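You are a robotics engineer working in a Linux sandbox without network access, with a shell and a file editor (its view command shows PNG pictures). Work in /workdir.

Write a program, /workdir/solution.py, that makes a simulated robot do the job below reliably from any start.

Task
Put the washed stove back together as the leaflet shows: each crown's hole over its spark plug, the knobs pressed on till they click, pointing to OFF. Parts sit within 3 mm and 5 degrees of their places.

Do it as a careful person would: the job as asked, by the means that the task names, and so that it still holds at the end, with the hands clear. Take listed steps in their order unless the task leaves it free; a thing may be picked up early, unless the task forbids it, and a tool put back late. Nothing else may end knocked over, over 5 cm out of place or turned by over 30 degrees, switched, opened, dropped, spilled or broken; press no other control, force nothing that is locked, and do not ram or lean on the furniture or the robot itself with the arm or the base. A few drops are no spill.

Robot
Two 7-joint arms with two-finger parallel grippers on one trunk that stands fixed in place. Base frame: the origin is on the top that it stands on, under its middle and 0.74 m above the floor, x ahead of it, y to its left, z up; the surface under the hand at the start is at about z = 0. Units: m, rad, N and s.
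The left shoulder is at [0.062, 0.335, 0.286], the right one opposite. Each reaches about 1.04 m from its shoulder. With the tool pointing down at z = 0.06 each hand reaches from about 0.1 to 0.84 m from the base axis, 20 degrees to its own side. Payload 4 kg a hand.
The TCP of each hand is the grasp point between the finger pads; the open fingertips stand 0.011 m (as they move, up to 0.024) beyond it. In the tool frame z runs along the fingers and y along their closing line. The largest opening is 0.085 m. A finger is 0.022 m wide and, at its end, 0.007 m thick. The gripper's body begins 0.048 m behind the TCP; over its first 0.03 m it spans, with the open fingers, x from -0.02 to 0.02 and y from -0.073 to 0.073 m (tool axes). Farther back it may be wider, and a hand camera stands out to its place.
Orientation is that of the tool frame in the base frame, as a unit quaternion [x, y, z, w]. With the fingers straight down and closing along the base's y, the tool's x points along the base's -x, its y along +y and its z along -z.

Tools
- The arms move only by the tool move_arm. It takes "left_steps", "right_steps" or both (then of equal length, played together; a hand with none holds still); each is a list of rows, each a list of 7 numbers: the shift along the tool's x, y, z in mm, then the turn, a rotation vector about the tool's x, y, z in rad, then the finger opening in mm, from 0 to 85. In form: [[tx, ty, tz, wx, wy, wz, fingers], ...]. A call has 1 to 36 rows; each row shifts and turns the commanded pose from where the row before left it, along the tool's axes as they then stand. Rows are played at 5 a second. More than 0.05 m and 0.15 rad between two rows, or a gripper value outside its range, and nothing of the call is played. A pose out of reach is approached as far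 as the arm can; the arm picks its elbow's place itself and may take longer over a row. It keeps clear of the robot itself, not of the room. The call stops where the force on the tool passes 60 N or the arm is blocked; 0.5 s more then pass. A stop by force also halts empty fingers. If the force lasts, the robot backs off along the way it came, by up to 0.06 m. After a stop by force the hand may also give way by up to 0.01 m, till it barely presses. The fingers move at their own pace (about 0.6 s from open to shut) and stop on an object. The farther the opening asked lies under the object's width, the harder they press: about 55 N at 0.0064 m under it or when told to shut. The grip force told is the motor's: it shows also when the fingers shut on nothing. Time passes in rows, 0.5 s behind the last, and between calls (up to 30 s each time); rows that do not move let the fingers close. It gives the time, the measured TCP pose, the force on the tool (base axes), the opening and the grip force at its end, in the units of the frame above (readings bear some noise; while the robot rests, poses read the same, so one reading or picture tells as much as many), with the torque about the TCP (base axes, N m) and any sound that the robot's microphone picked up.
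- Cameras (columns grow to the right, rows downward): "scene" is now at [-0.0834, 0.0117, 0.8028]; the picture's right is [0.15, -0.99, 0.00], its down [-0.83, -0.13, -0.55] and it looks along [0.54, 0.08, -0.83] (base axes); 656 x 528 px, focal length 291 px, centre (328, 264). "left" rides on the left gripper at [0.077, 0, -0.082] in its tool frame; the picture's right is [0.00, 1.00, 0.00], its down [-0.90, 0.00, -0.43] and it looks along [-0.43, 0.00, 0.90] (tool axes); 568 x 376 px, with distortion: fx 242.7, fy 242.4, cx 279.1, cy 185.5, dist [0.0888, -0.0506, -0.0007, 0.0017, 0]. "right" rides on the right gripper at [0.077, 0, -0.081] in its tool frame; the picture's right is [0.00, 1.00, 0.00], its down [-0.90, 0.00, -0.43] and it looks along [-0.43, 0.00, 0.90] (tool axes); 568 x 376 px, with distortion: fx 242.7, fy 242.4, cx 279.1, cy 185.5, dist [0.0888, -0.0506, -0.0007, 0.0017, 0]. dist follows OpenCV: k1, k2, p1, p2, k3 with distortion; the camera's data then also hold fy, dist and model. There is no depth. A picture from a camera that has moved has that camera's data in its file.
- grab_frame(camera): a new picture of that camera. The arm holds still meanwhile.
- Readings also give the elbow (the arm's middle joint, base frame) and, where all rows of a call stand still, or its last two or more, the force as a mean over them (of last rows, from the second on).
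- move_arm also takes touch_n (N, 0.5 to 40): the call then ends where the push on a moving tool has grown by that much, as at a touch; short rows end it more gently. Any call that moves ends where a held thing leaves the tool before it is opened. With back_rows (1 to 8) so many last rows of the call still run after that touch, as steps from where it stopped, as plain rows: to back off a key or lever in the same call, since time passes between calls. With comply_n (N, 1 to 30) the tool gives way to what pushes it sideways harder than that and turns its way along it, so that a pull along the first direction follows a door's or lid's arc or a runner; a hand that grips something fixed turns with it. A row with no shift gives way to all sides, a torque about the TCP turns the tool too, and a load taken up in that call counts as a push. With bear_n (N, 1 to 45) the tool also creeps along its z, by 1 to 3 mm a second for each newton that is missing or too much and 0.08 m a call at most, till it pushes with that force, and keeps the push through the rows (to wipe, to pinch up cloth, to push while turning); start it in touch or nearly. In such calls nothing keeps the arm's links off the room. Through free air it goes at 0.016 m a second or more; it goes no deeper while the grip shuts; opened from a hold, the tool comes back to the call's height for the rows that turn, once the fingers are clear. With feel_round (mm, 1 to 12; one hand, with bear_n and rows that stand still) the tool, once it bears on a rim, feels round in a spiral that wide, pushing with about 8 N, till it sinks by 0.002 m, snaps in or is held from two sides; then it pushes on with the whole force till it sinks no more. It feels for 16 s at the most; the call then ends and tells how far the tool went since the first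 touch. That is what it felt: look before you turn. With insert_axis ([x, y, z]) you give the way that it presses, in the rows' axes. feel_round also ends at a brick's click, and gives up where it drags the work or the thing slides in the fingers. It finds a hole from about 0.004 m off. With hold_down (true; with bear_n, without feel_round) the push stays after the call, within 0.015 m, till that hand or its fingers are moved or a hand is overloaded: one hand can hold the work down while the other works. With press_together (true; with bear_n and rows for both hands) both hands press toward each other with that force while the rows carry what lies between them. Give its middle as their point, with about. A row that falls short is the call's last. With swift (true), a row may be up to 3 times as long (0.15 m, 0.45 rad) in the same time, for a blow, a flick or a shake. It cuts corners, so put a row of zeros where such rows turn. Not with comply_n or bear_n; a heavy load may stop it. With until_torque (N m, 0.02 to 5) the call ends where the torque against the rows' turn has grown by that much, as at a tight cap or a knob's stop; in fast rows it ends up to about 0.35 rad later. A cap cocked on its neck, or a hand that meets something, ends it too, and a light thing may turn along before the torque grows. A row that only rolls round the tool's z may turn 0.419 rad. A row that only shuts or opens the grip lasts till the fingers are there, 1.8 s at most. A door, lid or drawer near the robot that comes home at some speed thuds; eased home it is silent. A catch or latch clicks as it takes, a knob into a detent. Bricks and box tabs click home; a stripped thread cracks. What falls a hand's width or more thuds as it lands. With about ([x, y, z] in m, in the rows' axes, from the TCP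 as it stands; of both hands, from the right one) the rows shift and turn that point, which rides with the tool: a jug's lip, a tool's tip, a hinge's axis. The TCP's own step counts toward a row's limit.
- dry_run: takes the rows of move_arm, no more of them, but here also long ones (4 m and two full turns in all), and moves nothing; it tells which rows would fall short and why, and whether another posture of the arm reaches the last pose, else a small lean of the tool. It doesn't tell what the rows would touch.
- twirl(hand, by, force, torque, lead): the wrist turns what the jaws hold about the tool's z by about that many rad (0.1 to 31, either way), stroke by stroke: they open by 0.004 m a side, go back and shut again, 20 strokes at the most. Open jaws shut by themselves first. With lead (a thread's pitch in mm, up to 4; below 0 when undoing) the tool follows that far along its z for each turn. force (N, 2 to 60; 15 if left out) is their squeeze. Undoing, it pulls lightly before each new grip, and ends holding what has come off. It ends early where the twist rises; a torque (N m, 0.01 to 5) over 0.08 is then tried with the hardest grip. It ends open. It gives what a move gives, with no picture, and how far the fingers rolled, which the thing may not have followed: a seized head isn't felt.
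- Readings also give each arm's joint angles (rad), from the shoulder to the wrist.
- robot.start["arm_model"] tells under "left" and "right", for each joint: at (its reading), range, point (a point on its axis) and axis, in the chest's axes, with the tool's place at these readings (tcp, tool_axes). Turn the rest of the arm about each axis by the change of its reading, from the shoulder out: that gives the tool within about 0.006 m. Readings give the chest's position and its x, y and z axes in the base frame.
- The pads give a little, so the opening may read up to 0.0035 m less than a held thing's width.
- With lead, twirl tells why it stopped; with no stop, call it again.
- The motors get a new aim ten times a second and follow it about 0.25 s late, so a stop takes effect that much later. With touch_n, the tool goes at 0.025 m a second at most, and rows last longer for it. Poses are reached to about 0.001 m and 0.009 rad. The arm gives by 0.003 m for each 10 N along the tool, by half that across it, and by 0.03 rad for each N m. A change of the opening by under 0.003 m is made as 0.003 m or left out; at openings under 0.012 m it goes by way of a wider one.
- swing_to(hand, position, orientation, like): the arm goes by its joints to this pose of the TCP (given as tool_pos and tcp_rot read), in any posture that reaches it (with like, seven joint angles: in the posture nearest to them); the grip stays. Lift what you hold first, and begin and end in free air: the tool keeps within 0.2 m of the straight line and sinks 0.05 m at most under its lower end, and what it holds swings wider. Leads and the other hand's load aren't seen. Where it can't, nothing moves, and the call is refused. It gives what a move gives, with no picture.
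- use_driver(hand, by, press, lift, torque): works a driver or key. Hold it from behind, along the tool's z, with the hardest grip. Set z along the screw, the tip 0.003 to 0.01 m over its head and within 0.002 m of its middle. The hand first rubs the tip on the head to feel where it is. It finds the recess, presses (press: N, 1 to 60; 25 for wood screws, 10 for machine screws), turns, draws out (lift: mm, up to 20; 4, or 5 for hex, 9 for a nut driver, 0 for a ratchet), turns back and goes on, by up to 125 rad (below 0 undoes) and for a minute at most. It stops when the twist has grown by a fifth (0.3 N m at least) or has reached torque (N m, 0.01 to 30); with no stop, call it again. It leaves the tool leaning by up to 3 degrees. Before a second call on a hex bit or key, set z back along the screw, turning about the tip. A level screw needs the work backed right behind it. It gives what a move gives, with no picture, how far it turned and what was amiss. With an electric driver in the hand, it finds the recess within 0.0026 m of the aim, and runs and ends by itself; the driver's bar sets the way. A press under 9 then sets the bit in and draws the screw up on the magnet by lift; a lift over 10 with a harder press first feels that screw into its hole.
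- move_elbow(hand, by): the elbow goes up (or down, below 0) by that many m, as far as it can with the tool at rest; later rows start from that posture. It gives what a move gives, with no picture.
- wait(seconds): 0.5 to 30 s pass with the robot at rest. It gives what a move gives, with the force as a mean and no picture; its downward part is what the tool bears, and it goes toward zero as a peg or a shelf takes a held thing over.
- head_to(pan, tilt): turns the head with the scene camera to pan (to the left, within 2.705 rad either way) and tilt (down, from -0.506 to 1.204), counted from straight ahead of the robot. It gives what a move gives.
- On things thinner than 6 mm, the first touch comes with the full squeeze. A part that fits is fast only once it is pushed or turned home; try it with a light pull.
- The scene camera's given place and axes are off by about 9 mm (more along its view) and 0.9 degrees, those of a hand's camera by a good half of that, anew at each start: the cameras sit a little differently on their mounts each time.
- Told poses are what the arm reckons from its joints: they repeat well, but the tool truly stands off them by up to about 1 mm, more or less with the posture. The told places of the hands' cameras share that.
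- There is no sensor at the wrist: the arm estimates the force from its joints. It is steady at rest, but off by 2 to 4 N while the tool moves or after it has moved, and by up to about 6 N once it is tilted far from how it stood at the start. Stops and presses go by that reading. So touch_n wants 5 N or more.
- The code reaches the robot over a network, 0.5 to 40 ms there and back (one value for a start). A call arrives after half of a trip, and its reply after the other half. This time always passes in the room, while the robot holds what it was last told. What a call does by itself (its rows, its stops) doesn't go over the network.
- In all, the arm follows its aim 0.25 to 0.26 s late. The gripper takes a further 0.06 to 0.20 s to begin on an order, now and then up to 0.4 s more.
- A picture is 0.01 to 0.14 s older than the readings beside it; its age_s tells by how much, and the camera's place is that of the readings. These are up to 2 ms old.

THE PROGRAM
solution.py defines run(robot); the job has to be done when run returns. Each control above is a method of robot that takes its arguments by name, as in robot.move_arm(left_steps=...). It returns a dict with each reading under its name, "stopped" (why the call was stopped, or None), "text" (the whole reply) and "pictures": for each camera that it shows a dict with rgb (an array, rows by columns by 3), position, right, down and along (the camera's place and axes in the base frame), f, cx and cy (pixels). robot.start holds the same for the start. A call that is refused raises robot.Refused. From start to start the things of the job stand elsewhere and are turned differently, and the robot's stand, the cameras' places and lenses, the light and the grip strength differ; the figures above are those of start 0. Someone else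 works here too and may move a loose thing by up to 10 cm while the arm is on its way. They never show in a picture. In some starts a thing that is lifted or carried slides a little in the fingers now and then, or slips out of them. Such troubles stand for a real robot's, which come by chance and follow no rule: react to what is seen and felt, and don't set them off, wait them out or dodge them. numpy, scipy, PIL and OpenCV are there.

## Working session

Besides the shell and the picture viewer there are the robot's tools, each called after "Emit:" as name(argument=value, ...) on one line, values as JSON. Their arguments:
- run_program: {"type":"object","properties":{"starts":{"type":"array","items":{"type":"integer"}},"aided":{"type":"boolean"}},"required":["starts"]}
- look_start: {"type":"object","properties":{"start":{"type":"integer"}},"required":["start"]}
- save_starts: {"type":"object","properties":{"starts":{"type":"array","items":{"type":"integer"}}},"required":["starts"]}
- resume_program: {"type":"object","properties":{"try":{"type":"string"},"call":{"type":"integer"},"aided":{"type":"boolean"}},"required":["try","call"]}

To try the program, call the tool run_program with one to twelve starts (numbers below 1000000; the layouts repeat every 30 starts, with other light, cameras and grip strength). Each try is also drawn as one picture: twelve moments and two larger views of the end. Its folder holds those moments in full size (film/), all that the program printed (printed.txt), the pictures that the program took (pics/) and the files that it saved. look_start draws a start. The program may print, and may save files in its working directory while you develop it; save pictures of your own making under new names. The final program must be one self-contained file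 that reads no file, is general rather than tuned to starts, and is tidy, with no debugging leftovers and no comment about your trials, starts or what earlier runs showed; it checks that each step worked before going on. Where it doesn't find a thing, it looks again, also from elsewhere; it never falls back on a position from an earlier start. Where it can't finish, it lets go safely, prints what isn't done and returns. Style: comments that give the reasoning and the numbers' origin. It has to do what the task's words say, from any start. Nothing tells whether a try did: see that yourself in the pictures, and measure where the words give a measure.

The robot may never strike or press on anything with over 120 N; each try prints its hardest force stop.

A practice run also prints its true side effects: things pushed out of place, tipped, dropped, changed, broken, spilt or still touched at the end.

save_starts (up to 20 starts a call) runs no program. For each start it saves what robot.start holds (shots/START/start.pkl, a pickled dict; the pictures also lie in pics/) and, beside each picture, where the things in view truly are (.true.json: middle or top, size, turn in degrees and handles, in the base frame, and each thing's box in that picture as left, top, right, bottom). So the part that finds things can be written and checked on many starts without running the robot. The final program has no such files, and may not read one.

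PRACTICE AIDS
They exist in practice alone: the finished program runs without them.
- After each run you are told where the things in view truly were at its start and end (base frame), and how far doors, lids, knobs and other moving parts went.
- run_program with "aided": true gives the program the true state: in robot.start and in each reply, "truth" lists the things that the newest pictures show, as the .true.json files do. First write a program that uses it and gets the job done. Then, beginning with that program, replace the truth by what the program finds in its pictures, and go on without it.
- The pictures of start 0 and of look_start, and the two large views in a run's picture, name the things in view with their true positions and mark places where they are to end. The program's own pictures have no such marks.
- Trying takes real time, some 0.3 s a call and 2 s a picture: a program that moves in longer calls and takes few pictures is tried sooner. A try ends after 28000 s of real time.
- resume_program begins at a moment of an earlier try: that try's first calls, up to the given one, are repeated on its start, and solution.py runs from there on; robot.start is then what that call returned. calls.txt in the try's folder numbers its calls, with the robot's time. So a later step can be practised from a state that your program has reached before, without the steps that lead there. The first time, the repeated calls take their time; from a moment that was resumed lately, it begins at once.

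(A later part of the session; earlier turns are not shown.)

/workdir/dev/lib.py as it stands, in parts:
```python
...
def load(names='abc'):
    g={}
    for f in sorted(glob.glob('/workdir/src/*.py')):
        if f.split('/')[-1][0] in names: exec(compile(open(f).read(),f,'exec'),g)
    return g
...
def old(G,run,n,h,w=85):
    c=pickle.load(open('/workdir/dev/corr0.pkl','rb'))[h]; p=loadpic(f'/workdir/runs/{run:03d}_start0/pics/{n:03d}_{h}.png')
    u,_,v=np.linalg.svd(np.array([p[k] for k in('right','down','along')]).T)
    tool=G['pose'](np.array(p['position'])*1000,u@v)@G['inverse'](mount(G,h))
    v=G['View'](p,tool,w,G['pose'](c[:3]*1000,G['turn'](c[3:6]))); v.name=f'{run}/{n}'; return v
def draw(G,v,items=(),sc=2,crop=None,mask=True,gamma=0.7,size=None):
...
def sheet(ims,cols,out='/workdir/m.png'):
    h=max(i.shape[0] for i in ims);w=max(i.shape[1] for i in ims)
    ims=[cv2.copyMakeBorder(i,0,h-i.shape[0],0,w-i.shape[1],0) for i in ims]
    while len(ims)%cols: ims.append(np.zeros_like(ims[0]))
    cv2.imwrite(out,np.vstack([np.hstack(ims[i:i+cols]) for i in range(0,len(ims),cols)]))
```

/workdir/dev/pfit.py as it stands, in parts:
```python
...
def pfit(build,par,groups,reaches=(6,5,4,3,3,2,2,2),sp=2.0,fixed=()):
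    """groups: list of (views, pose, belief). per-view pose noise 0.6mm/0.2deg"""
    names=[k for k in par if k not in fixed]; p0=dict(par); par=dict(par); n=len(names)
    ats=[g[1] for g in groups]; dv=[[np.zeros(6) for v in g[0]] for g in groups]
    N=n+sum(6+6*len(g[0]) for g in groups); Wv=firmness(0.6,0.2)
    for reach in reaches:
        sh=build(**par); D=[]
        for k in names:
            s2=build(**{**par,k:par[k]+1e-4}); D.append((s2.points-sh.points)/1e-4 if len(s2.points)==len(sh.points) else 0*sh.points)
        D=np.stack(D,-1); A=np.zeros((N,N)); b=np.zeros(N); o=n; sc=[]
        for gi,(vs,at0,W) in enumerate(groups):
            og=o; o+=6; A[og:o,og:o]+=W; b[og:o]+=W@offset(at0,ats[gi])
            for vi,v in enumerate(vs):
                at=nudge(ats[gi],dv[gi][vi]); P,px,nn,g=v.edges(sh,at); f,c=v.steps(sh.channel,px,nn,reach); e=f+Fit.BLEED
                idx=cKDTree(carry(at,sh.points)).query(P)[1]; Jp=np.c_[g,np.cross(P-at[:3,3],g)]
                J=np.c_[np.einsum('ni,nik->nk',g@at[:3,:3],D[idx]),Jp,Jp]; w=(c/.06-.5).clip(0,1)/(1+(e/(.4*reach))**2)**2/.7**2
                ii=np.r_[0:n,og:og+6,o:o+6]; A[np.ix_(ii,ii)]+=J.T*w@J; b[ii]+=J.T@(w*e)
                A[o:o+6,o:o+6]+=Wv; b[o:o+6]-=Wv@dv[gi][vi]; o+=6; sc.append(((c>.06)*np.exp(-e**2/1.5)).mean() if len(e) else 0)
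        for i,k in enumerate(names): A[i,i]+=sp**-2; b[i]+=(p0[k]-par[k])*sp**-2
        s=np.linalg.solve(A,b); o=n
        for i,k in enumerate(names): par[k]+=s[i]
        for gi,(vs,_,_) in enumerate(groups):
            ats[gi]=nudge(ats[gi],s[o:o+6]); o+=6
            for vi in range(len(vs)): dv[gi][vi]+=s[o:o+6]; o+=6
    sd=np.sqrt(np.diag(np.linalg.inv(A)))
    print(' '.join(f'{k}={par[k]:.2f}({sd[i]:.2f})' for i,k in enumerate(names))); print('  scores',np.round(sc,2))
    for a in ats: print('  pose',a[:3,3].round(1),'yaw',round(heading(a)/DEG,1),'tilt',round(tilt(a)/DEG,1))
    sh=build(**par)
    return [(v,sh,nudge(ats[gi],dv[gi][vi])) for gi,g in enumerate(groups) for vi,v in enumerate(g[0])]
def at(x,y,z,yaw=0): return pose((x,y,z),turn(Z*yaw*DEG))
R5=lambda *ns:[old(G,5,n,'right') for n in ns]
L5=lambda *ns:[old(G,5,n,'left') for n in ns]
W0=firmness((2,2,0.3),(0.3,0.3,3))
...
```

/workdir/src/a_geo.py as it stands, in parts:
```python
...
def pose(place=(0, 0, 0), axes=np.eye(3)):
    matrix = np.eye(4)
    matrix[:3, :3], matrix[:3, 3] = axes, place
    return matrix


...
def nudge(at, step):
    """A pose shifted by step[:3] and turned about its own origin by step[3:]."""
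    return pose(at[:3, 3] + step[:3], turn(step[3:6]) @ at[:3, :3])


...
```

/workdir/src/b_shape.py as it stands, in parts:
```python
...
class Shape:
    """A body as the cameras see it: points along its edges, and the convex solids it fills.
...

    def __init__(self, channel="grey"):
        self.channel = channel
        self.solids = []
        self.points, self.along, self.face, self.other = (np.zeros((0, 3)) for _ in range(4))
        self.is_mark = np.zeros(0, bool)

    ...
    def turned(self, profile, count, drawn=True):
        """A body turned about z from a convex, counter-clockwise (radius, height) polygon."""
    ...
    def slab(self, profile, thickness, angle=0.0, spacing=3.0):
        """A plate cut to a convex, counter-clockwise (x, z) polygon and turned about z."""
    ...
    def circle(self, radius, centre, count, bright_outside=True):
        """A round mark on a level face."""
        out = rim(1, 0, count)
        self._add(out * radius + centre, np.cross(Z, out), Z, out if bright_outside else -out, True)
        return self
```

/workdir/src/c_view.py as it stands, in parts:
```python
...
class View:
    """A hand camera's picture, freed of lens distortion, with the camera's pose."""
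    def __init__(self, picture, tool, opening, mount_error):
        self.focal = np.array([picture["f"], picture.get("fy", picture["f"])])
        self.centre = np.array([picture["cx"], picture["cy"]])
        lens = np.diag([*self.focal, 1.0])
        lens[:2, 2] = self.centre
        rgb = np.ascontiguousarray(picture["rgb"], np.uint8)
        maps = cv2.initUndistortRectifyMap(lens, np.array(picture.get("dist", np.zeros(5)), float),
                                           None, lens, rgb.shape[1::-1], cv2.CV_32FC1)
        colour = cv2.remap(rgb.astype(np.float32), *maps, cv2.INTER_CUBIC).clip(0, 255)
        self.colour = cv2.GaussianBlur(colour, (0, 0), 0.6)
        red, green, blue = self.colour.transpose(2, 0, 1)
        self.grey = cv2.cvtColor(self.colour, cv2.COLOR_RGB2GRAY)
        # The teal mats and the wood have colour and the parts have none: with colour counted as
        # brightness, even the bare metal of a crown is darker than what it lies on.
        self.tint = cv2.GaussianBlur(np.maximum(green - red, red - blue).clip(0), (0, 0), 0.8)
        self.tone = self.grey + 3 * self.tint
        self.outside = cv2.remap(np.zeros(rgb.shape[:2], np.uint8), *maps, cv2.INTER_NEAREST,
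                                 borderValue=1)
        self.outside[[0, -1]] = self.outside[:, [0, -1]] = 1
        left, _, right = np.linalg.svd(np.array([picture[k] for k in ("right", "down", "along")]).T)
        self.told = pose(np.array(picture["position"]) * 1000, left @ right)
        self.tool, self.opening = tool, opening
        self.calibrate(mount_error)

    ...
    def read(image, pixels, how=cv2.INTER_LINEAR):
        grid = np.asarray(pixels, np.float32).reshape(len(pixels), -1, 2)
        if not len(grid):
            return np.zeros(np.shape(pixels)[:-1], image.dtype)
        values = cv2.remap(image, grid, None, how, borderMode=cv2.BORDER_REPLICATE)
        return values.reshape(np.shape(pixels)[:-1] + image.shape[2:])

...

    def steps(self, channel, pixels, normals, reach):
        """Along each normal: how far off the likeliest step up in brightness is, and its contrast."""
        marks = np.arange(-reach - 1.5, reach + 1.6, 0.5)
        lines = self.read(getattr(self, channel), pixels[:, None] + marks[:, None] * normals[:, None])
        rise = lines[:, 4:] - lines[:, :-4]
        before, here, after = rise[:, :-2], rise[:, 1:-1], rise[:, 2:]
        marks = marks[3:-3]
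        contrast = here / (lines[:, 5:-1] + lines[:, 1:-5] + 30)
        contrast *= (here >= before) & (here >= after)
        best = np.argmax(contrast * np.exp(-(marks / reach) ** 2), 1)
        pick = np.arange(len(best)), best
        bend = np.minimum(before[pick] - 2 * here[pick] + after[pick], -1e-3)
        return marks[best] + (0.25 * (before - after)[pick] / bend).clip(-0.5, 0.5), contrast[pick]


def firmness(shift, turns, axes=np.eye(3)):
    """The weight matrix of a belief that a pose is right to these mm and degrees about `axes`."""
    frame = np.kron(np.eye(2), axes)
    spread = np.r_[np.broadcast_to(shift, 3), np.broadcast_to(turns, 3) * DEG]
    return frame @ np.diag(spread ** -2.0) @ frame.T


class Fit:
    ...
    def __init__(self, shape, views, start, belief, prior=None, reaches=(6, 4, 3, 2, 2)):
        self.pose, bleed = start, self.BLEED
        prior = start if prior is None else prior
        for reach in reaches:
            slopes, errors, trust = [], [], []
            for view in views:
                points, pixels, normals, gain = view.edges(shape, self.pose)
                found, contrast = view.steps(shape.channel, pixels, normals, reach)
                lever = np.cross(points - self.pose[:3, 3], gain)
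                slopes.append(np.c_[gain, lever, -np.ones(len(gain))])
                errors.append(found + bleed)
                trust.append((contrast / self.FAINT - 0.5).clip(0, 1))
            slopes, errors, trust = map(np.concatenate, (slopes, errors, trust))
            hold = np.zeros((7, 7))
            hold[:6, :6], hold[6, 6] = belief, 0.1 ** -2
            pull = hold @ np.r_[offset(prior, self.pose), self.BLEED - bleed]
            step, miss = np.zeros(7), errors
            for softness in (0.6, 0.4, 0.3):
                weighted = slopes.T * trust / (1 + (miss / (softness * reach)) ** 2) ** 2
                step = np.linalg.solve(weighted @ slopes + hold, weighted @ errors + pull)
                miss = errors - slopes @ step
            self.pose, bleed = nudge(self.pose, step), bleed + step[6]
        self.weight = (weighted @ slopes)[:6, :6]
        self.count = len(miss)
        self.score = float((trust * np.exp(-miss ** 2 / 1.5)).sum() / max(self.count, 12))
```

View /workdir/m.png

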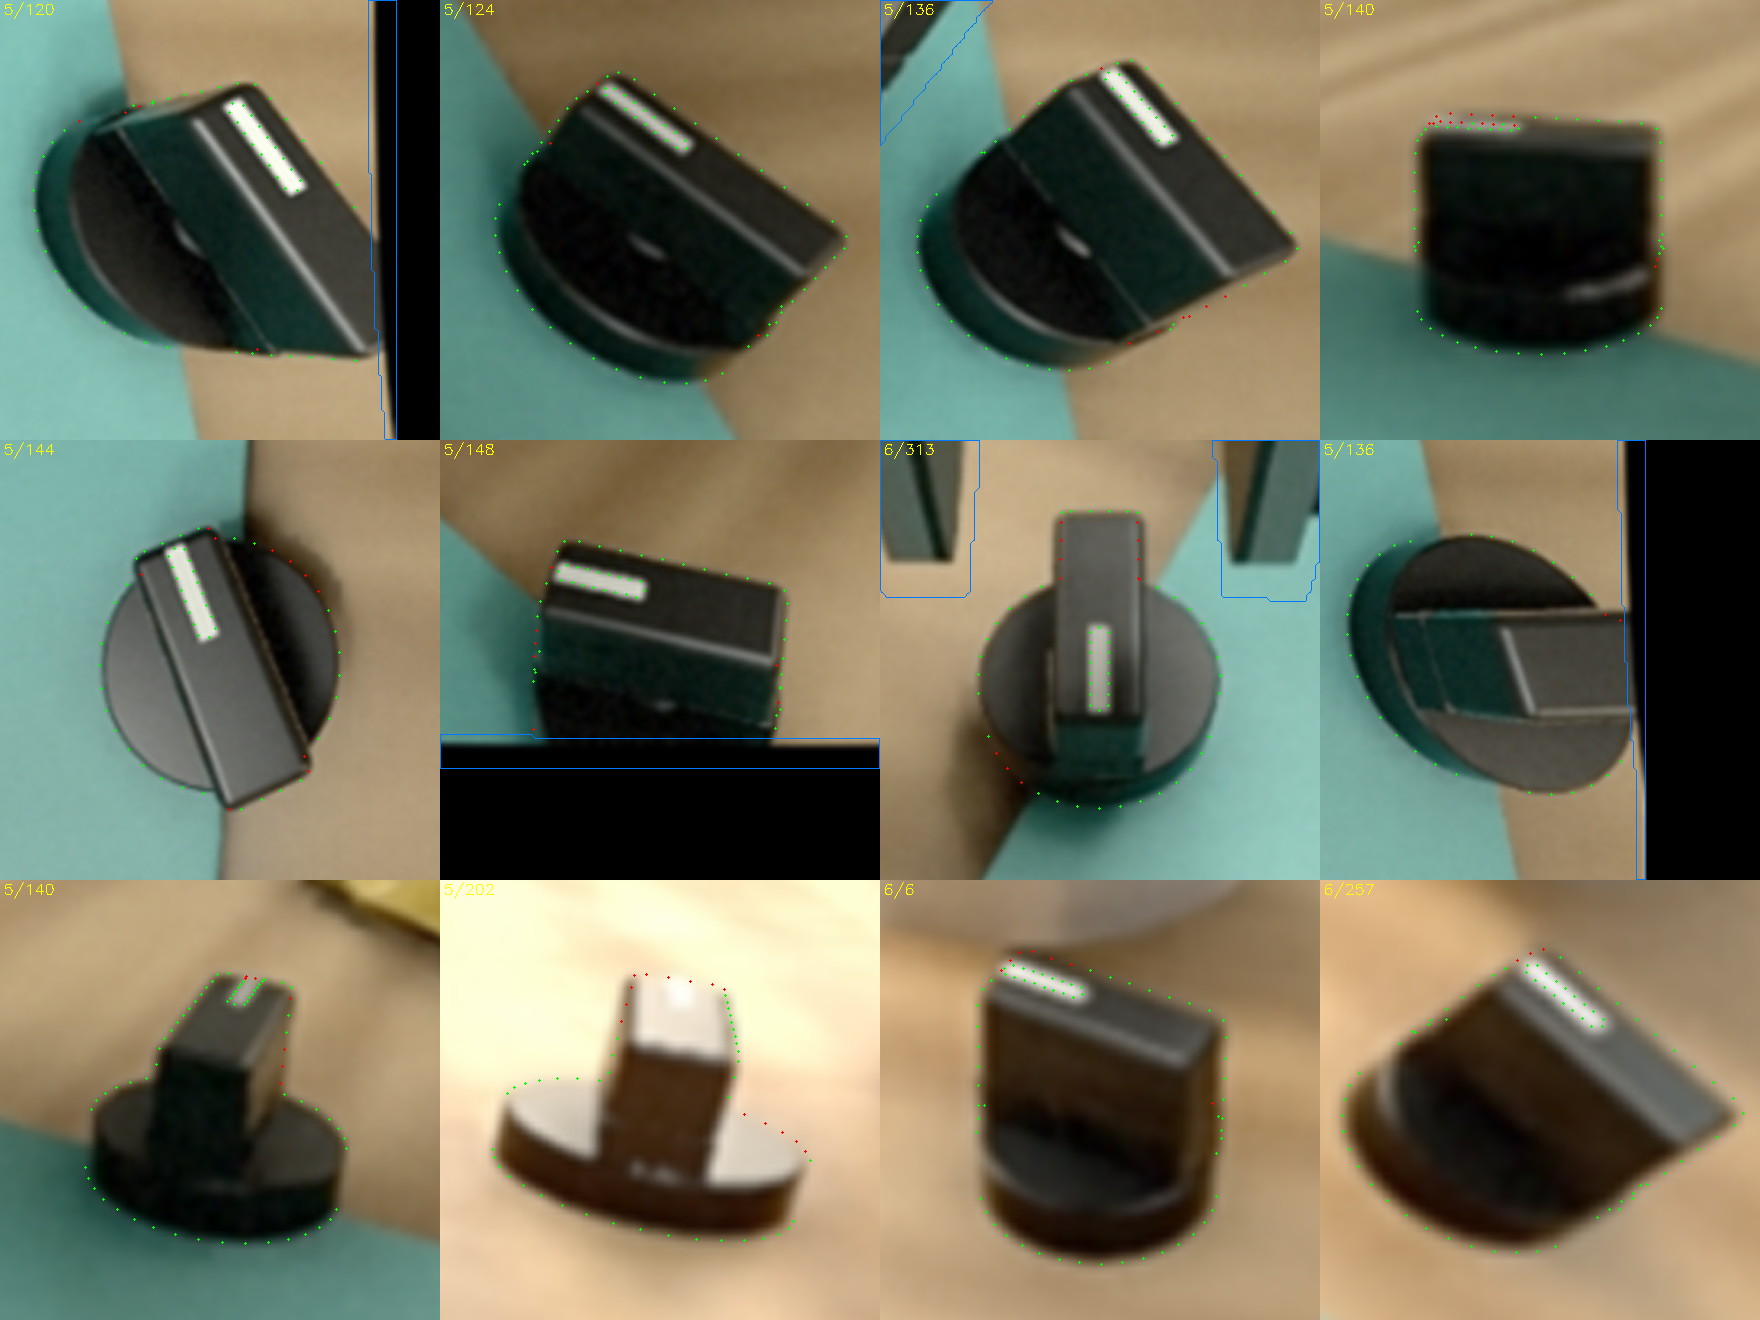

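```bash
cd /workdir/dev; cat > t4.py <<'E'
from pfit import *
def cap(R,z0,d,z1): return Shape().turned([(0,z0),(R,z0),(R-d,z1),(0,6.5)],48)
res=[]
res+=pfit(cap,dict(R=27,z0=1,d=1,z1=4),[(R5(128,132,136)+[old(G,6,139,'right',68)],at(267,-195,15),W0)])
res+=pfit(cap,dict(R=30,z0=1,d=1,z1=4),[(R5(128,136,140)+[old(G,6,139,'right',68),old(G,6,313,'right',30),old(G,6,144,'right',54)],at(261,-285,15),W0)])
res+=pfit(cap,dict(R=16.5,z0=1,d=1,z1=4),[(L5(182,185,189,206,210)+[old(G,6,112,'left',47)],at(512,380,15),W0)])
ims=[draw(G,v,[(s,a)],crop=(a[:3,3],40),size=350) for v,s,a in res]
def ring(R,z0,z1,r,z2): 
    s=Shape().turned([(r,z0),(R,z0),(R,z1),(r,z2)],64)
    return s
def ring2(R,z1,r,z2): return Shape().circle(R,Z*z1,72).circle(r,Z*z2,48,False)
for b,p in ((ring,dict(R=53,z0=0,z1=4,r=32,z2=8)),(ring2,dict(R=53,z1=4,r=32,z2=8))):
    res=pfit(b,p,[(L5(194,197,202)+[old(G,6,6,'left',45),old(G,6,86,'left',30)],at(288,547,15),W0)],reaches=(8,8,6,5,4,3,3,2,2,2))
    ims+=[draw(G,v,[(s,a)],crop=(a[:3,3],70),size=350) for v,s,a in res]
sheet(ims,5)
E
python3 t4.py
```

```text
R=27.11(0.14) z0=2.68(0.71) d=0.78(0.22) z1=5.22(0.76)
  scores [0.98 0.99 0.93 0.97]
  pose [ 266.8 -195.3   15.1] yaw 0.0 tilt 0.1
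R=29.94(0.13) z0=1.12(0.52) d=-0.00(0.13) z1=5.26(0.50)
  scores [0.99 0.98 0.98 0.97 0.96 0.97]
  pose [ 261.3 -285.3   15. ] yaw -0.0 tilt 0.3
R=16.73(0.08) z0=0.22(0.49) d=0.70(0.16) z1=4.21(0.50)
  scores [0.86 0.77 0.76 0.95 0.87 0.96]
  pose [511.2 379.   15. ] yaw -0.0 tilt 0.3
R=53.02(0.16) z0=0.46(0.52) z1=5.85(0.50) r=32.73(0.12) z2=6.06(0.53)
  scores [0.33 0.85 0.68 0.6  0.63]
  pose [287.5 545.6  15. ] yaw -0.0 tilt 0.3
R=53.09(0.16) z1=5.89(0.51) r=32.84(0.10) z2=6.30(0.51)
  scores [0.75 0.84 0.7  0.49 0.7 ]
  pose [287.1 545.6  15. ] yaw -0.0 tilt 0.3
```

View /workdir/m.png

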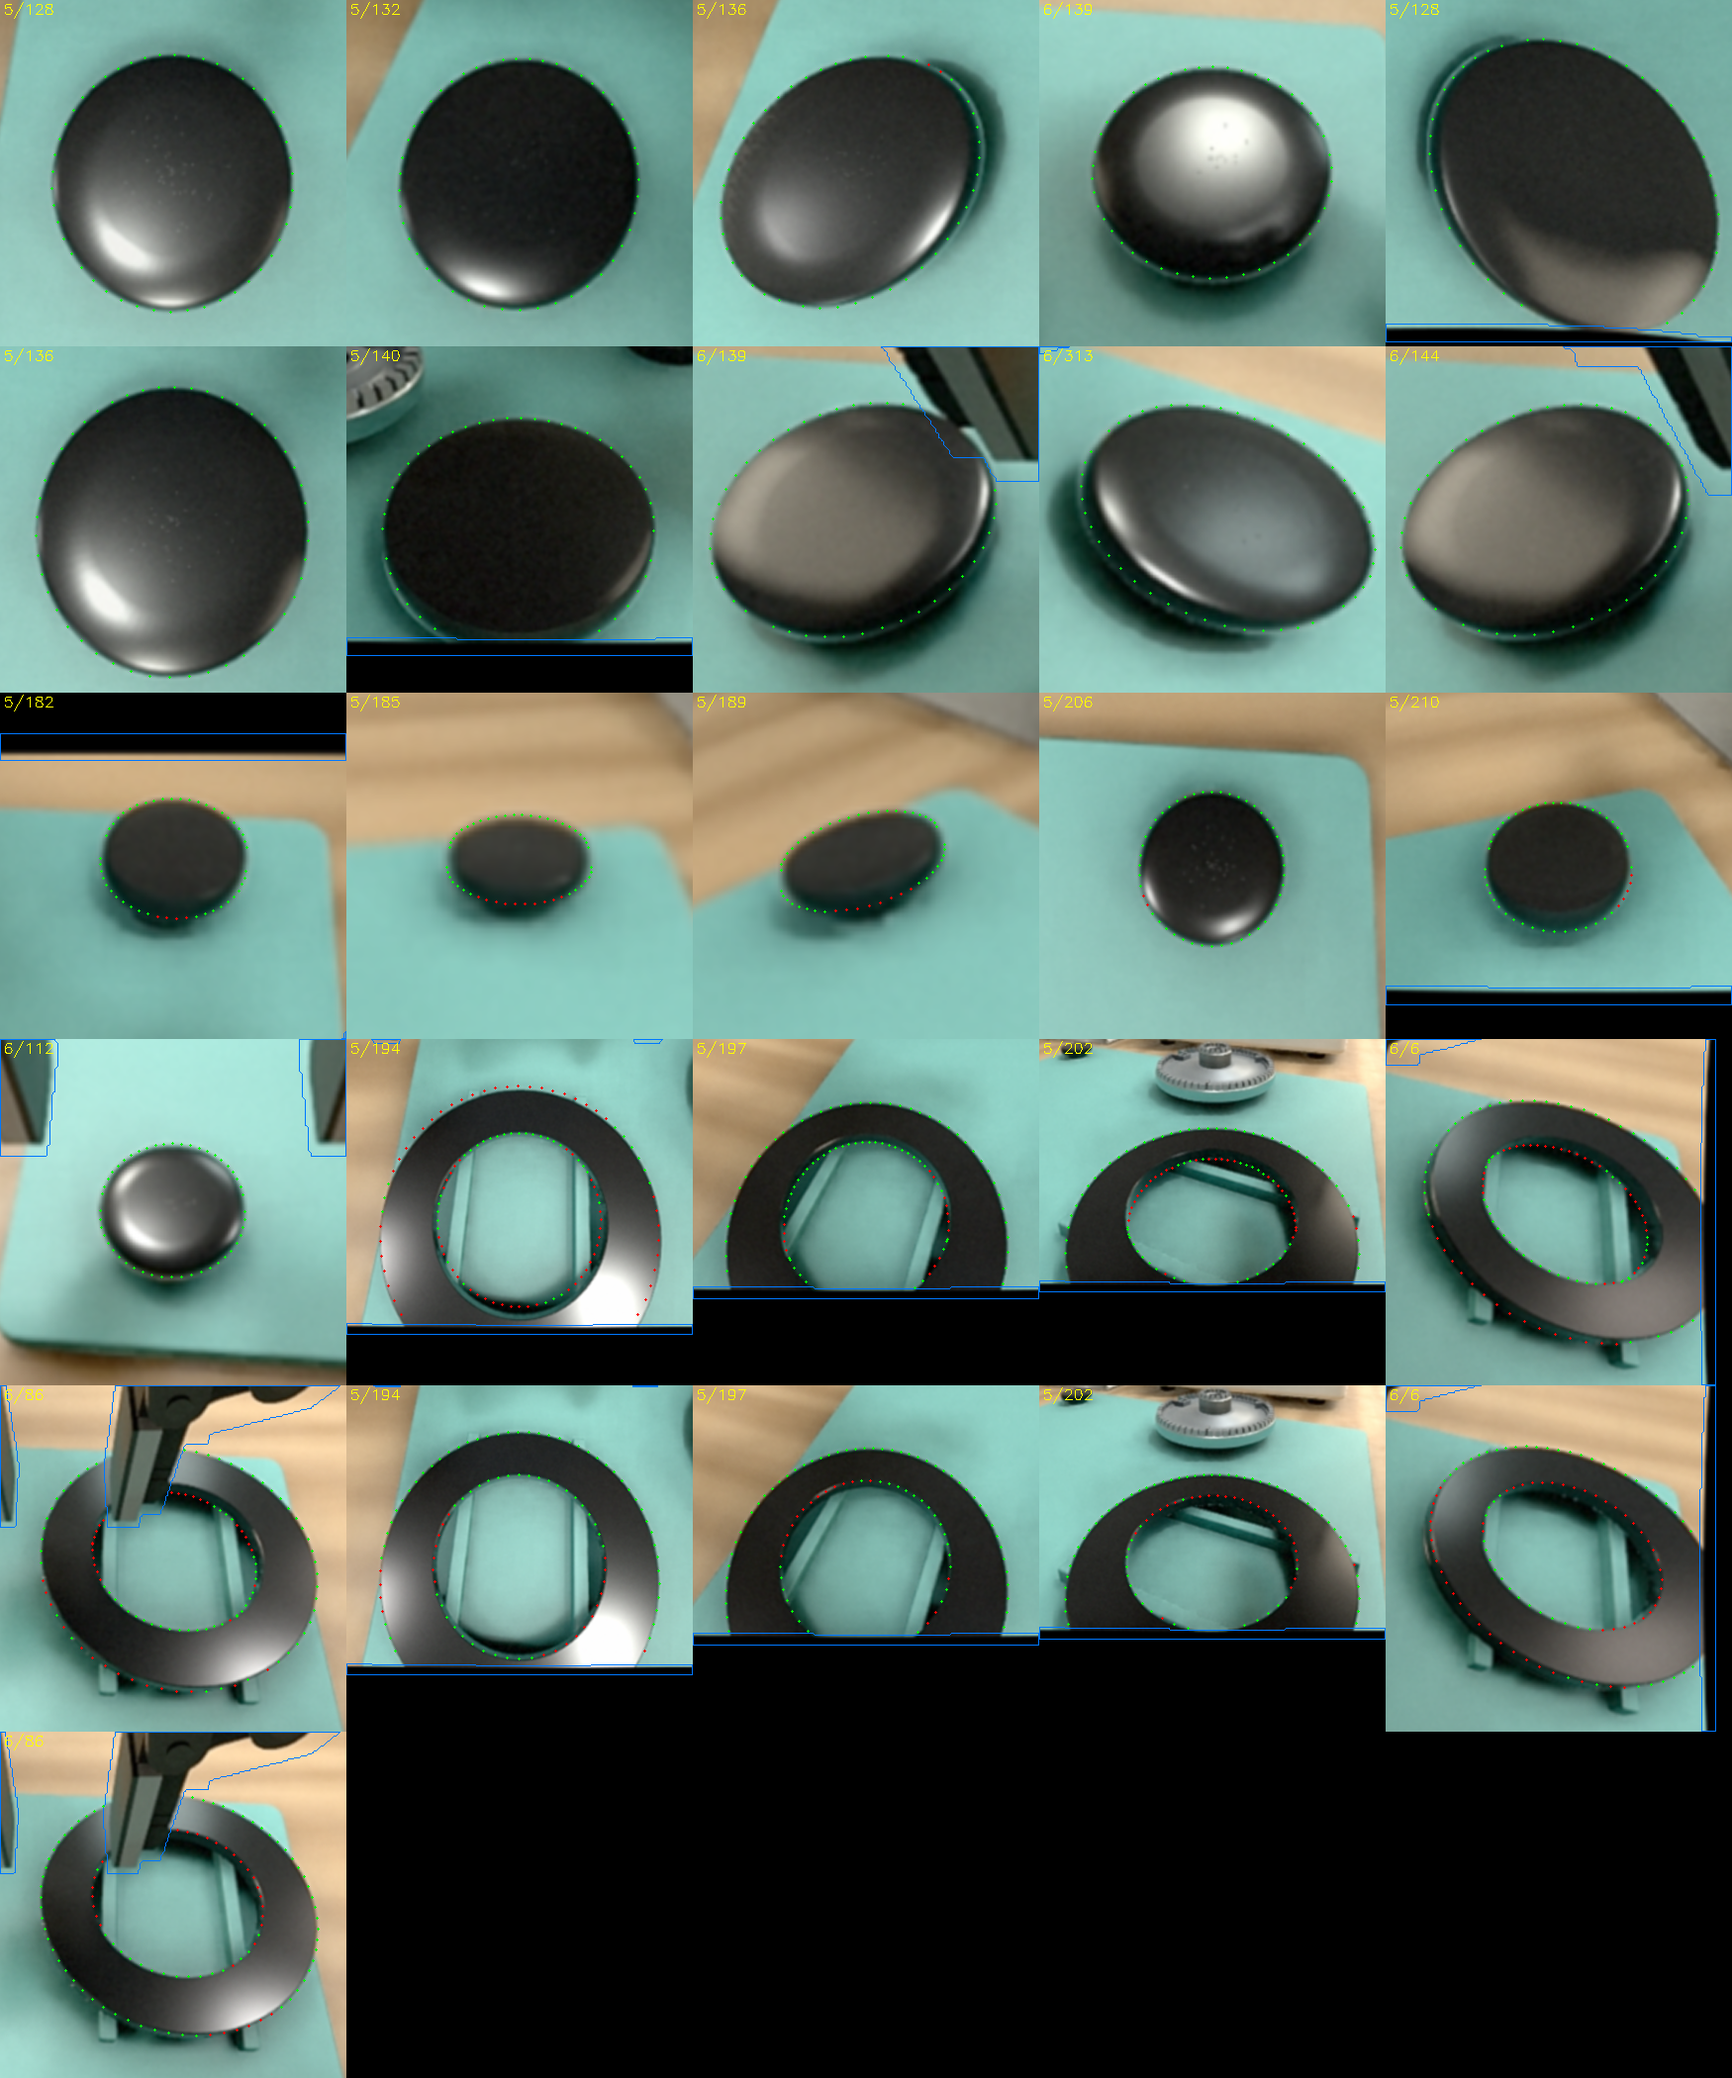

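```bash
cd /workdir/dev; cat > t5.py <<'E'
from pfit import *
ims=[]
vs=[(old(G,6,6,'left',45)),old(G,6,86,'left',30),old(G,6,139,'right',68),old(G,6,33,'right',61)]
for s in (4,7,13):
    d=pickle.load(open(f'../shots/{s}/start.pkl','rb')); vs.append(View(d['pictures']['right'],pose((0,0,2000)),85,np.eye(4)))
for v in vs:
    a=(255*v.tint/(v.grey+25)*1.5).clip(0,255).astype(np.uint8); b=(255*(v.tone/600).clip(0,1)**.7).astype(np.uint8)
    ims+=[v.colour[::-1,::-1,::-1].astype(np.uint8),cv2.cvtColor(a[::-1,::-1],8),cv2.cvtColor(b[::-1,::-1],8)]
sheet([i[60:330] for i in ims],3)
E
python3 t5.py
```

```text
(no output)
```

View /workdir/m.png

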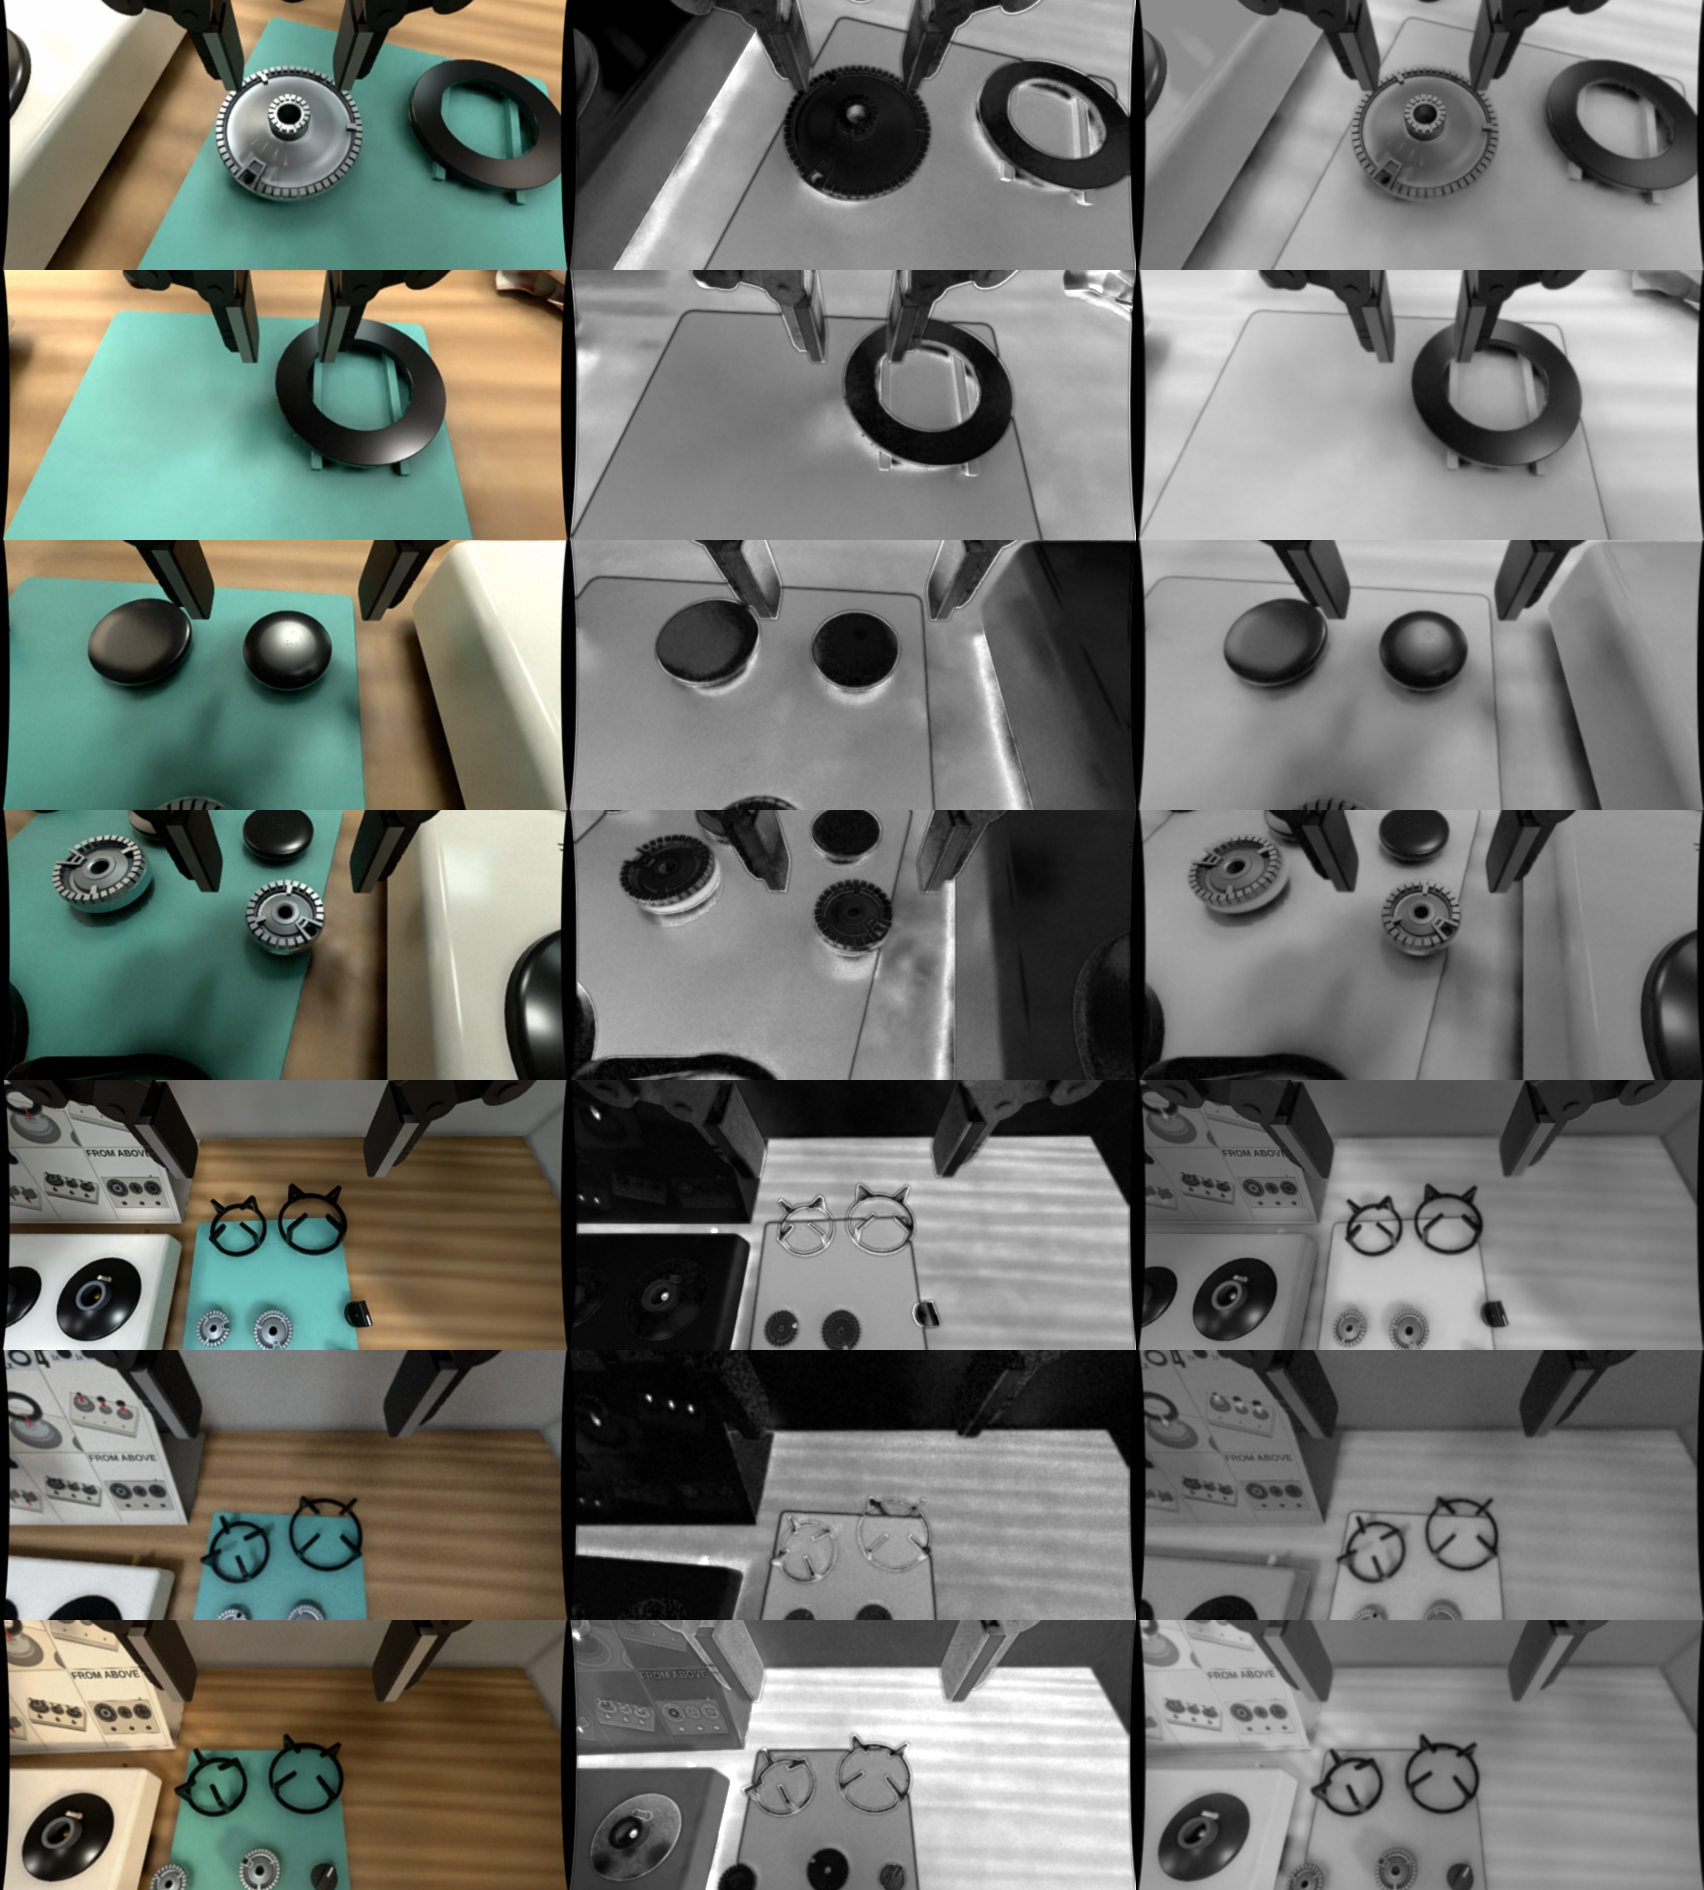

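```bash
cd /workdir; python3 - <<'E'
s=open('src/c_view.py').read()
a=s.index('        # The teal mats and the wood'); b=s.index('        self.outside = cv2.remap')
s=s[:a]+'''        # The teal mats and the wood have colour and the parts have none. That sets a part off
        # even where it is bare metal, has a highlight or borders on its own shadow.
        tint = np.maximum(green - red, red - blue).clip(0) / (self.grey + 25)
        self.layers = np.dstack([self.grey, cv2.GaussianBlur(tint.clip(0, 0.6), (0, 0), 0.6)])
'''+s[b:]
a=s.index('    def steps('); b=s.index('def firmness')
s=s[:a]+'''    def steps(self, mix, pixels, normals, reach):
        """Along each normal: how far off the likeliest step up is, and its contrast.

        `mix` weights a step in brightness and a step in colourfulness.
        """
        marks = np.arange(-reach - 1.5, reach + 1.6, 0.5)
        lines = self.read(self.layers, pixels[:, None] + marks[:, None] * normals[:, None])
        rise = (lines[:, 4:] - lines[:, :-4]).clip(0)
        level = lines[:, 4:, 0] + lines[:, :-4, 0] + 30
        # The level is taken broadly, as dividing by the local one would pull a step to the dark.
        broad = cv2.blur(level, (9, 1)) if len(level) else level
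        rise = mix[0] * rise[..., 0] / broad + mix[1] * rise[..., 1]
        before, here, after = rise[:, :-2], rise[:, 1:-1], rise[:, 2:]
        marks = marks[3:-3]
        contrast = here * (here >= before) * (here >= after)
        best = np.argmax(contrast * np.exp(-(marks / reach) ** 2), 1)
        pick = np.arange(len(best)), best
        bend = np.minimum(before[pick] - 2 * here[pick] + after[pick], -1e-6)
        return marks[best] + (0.25 * (before - after)[pick] / bend).clip(-0.5, 0.5), contrast[pick]


'''+s[b:]
s=s.replace('shape.channel','shape.mix')
open('src/c_view.py','w').write(s)
s=open('src/b_shape.py').read()
s=s.replace('channel="grey"','mix=(1.0, 0.0)').replace('self.channel = channel','self.mix = mix')
open('src/b_shape.py','w').write(s)
E
sed -i 's/sh.channel/sh.mix/' dev/lib.py dev/pfit.py
python3 - <<'E'
# level: use the mean over the whole line instead of a blur
s=open('/workdir/src/c_view.py').read()
a=s.index('        level = lines[:, 4:, 0]'); b=s.index('        before, here, after')
s=s[:a]+'''        level = 2 * lines[..., 0].mean(1, keepdims=True) + 30
        rise = mix[0] * rise[..., 0] / level + mix[1] * rise[..., 1]
'''+s[b:]
open('/workdir/src/c_view.py','w').write(s)
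E
cd dev; cat > t6.py <<'E'
from pfit import *
def triv(ro,ri,h,a0,a1,b0,b1,c,tip,u0,u1,top,w):
    s=Shape().turned([(ri,0),(ro,0),(ro,h),(ri,h)],72)
    for k in range(4):
        s.slab([(a0,h),(b0,h),(b1,top-c),(a1,u0)],w,k*np.pi/2,4).slab([(tip,u1),(a1,u0),(b1,top-c),(b1-c,top),(tip,top)],w,k*np.pi/2,4)
    return s
ims=[]
for R,tip,vs,a,W in ((48,17,R5(116,124,132,157,160,165,169,177)+[old(G,6,188,'right',30)],at(476,-219,8,-64),W0),(60,21,R5(124,132,140,148,157,169,172,177),at(464,-348,8,-29),W0),(73,25,L5(185,197,214,217,222)+[old(G,6,237,'left',30)],nudge(at(512,580.5,6,3),np.r_[0,0,0,-5*DEG,0,0]),firmness(2,3))):
    res=pfit(triv,dict(ro=R,ri=R-7,h=6,a0=R-9,a1=R-9,b0=R-.5,b1=R-.5,c=4,tip=tip,u0=47,u1=49,top=58,w=6.8),[(vs,a,W)],reaches=(8,8,6,5,4,3,3,2,2,2),fixed=('top',))
    ims+=[draw(G,v,[(s,a)],crop=(a[:3,3]+Z*30,R*1.5),size=450) for v,s,a in res[:8:2]]
def ring2(R,z1,r,z2): return Shape((1,.4)).circle(R,Z*z1,72).circle(r,Z*z2,48,False)
res=pfit(ring2,dict(R=53,z1=6,r=32.8,z2=6),[(L5(194,197,202)+[old(G,6,6,'left',45),old(G,6,86,'left',30)],at(288,546,15),W0)],reaches=(8,8,6,5,4,3,3,2,2,2))
ims+=[draw(G,v,[(s,a)],crop=(a[:3,3],70),size=450) for v,s,a in res[1:]]
sheet(ims,4)
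E
python3 t6.py
```

```text
ro=48.24(0.08) ri=41.26(0.07) h=7.52(0.12) a0=41.50(0.15) a1=40.40(0.14) b0=48.07(0.11) b1=47.83(0.10) c=3.58(0.16) tip=17.19(0.08) u0=46.98(0.21) u1=50.70(0.22) w=6.89(0.05)
  scores [0.9  0.91 0.93 0.85 0.9  0.82 0.82 0.85 0.9 ]
  pose [ 476.3 -218.4    7.4] yaw -63.4 tilt 0.1
ro=60.32(0.10) ri=53.40(0.08) h=7.49(0.11) a0=53.61(0.23) a1=52.59(0.17) b0=60.29(0.13) b1=60.05(0.12) c=3.69(0.18) tip=21.92(0.09) u0=47.18(0.20) u1=50.36(0.24) w=7.01(0.05)
  scores [0.93 0.91 0.91 0.87 0.91 0.86 0.93 0.89]
  pose [ 465.2 -348.3    7.3] yaw -28.5 tilt 0.2
ro=73.30(0.14) ri=66.44(0.11) h=7.72(0.14) a0=66.69(0.25) a1=65.41(0.21) b0=73.07(0.17) b1=73.04(0.15) c=3.74(0.18) tip=27.19(0.12) u0=47.39(0.18) u1=50.04(0.18) w=6.76(0.06)
  scores [0.9  0.92 0.91 0.9  0.87 0.84]
  pose [510.9 581.2   3.8] yaw 2.9 tilt 4.8
R=53.02(0.15) z1=5.95(0.51) r=32.81(0.10) z2=6.12(0.51)
  scores [0.91 0.86 0.81 0.8  0.85]
  pose [287.1 545.5  15. ] yaw -0.0 tilt 0.3
```

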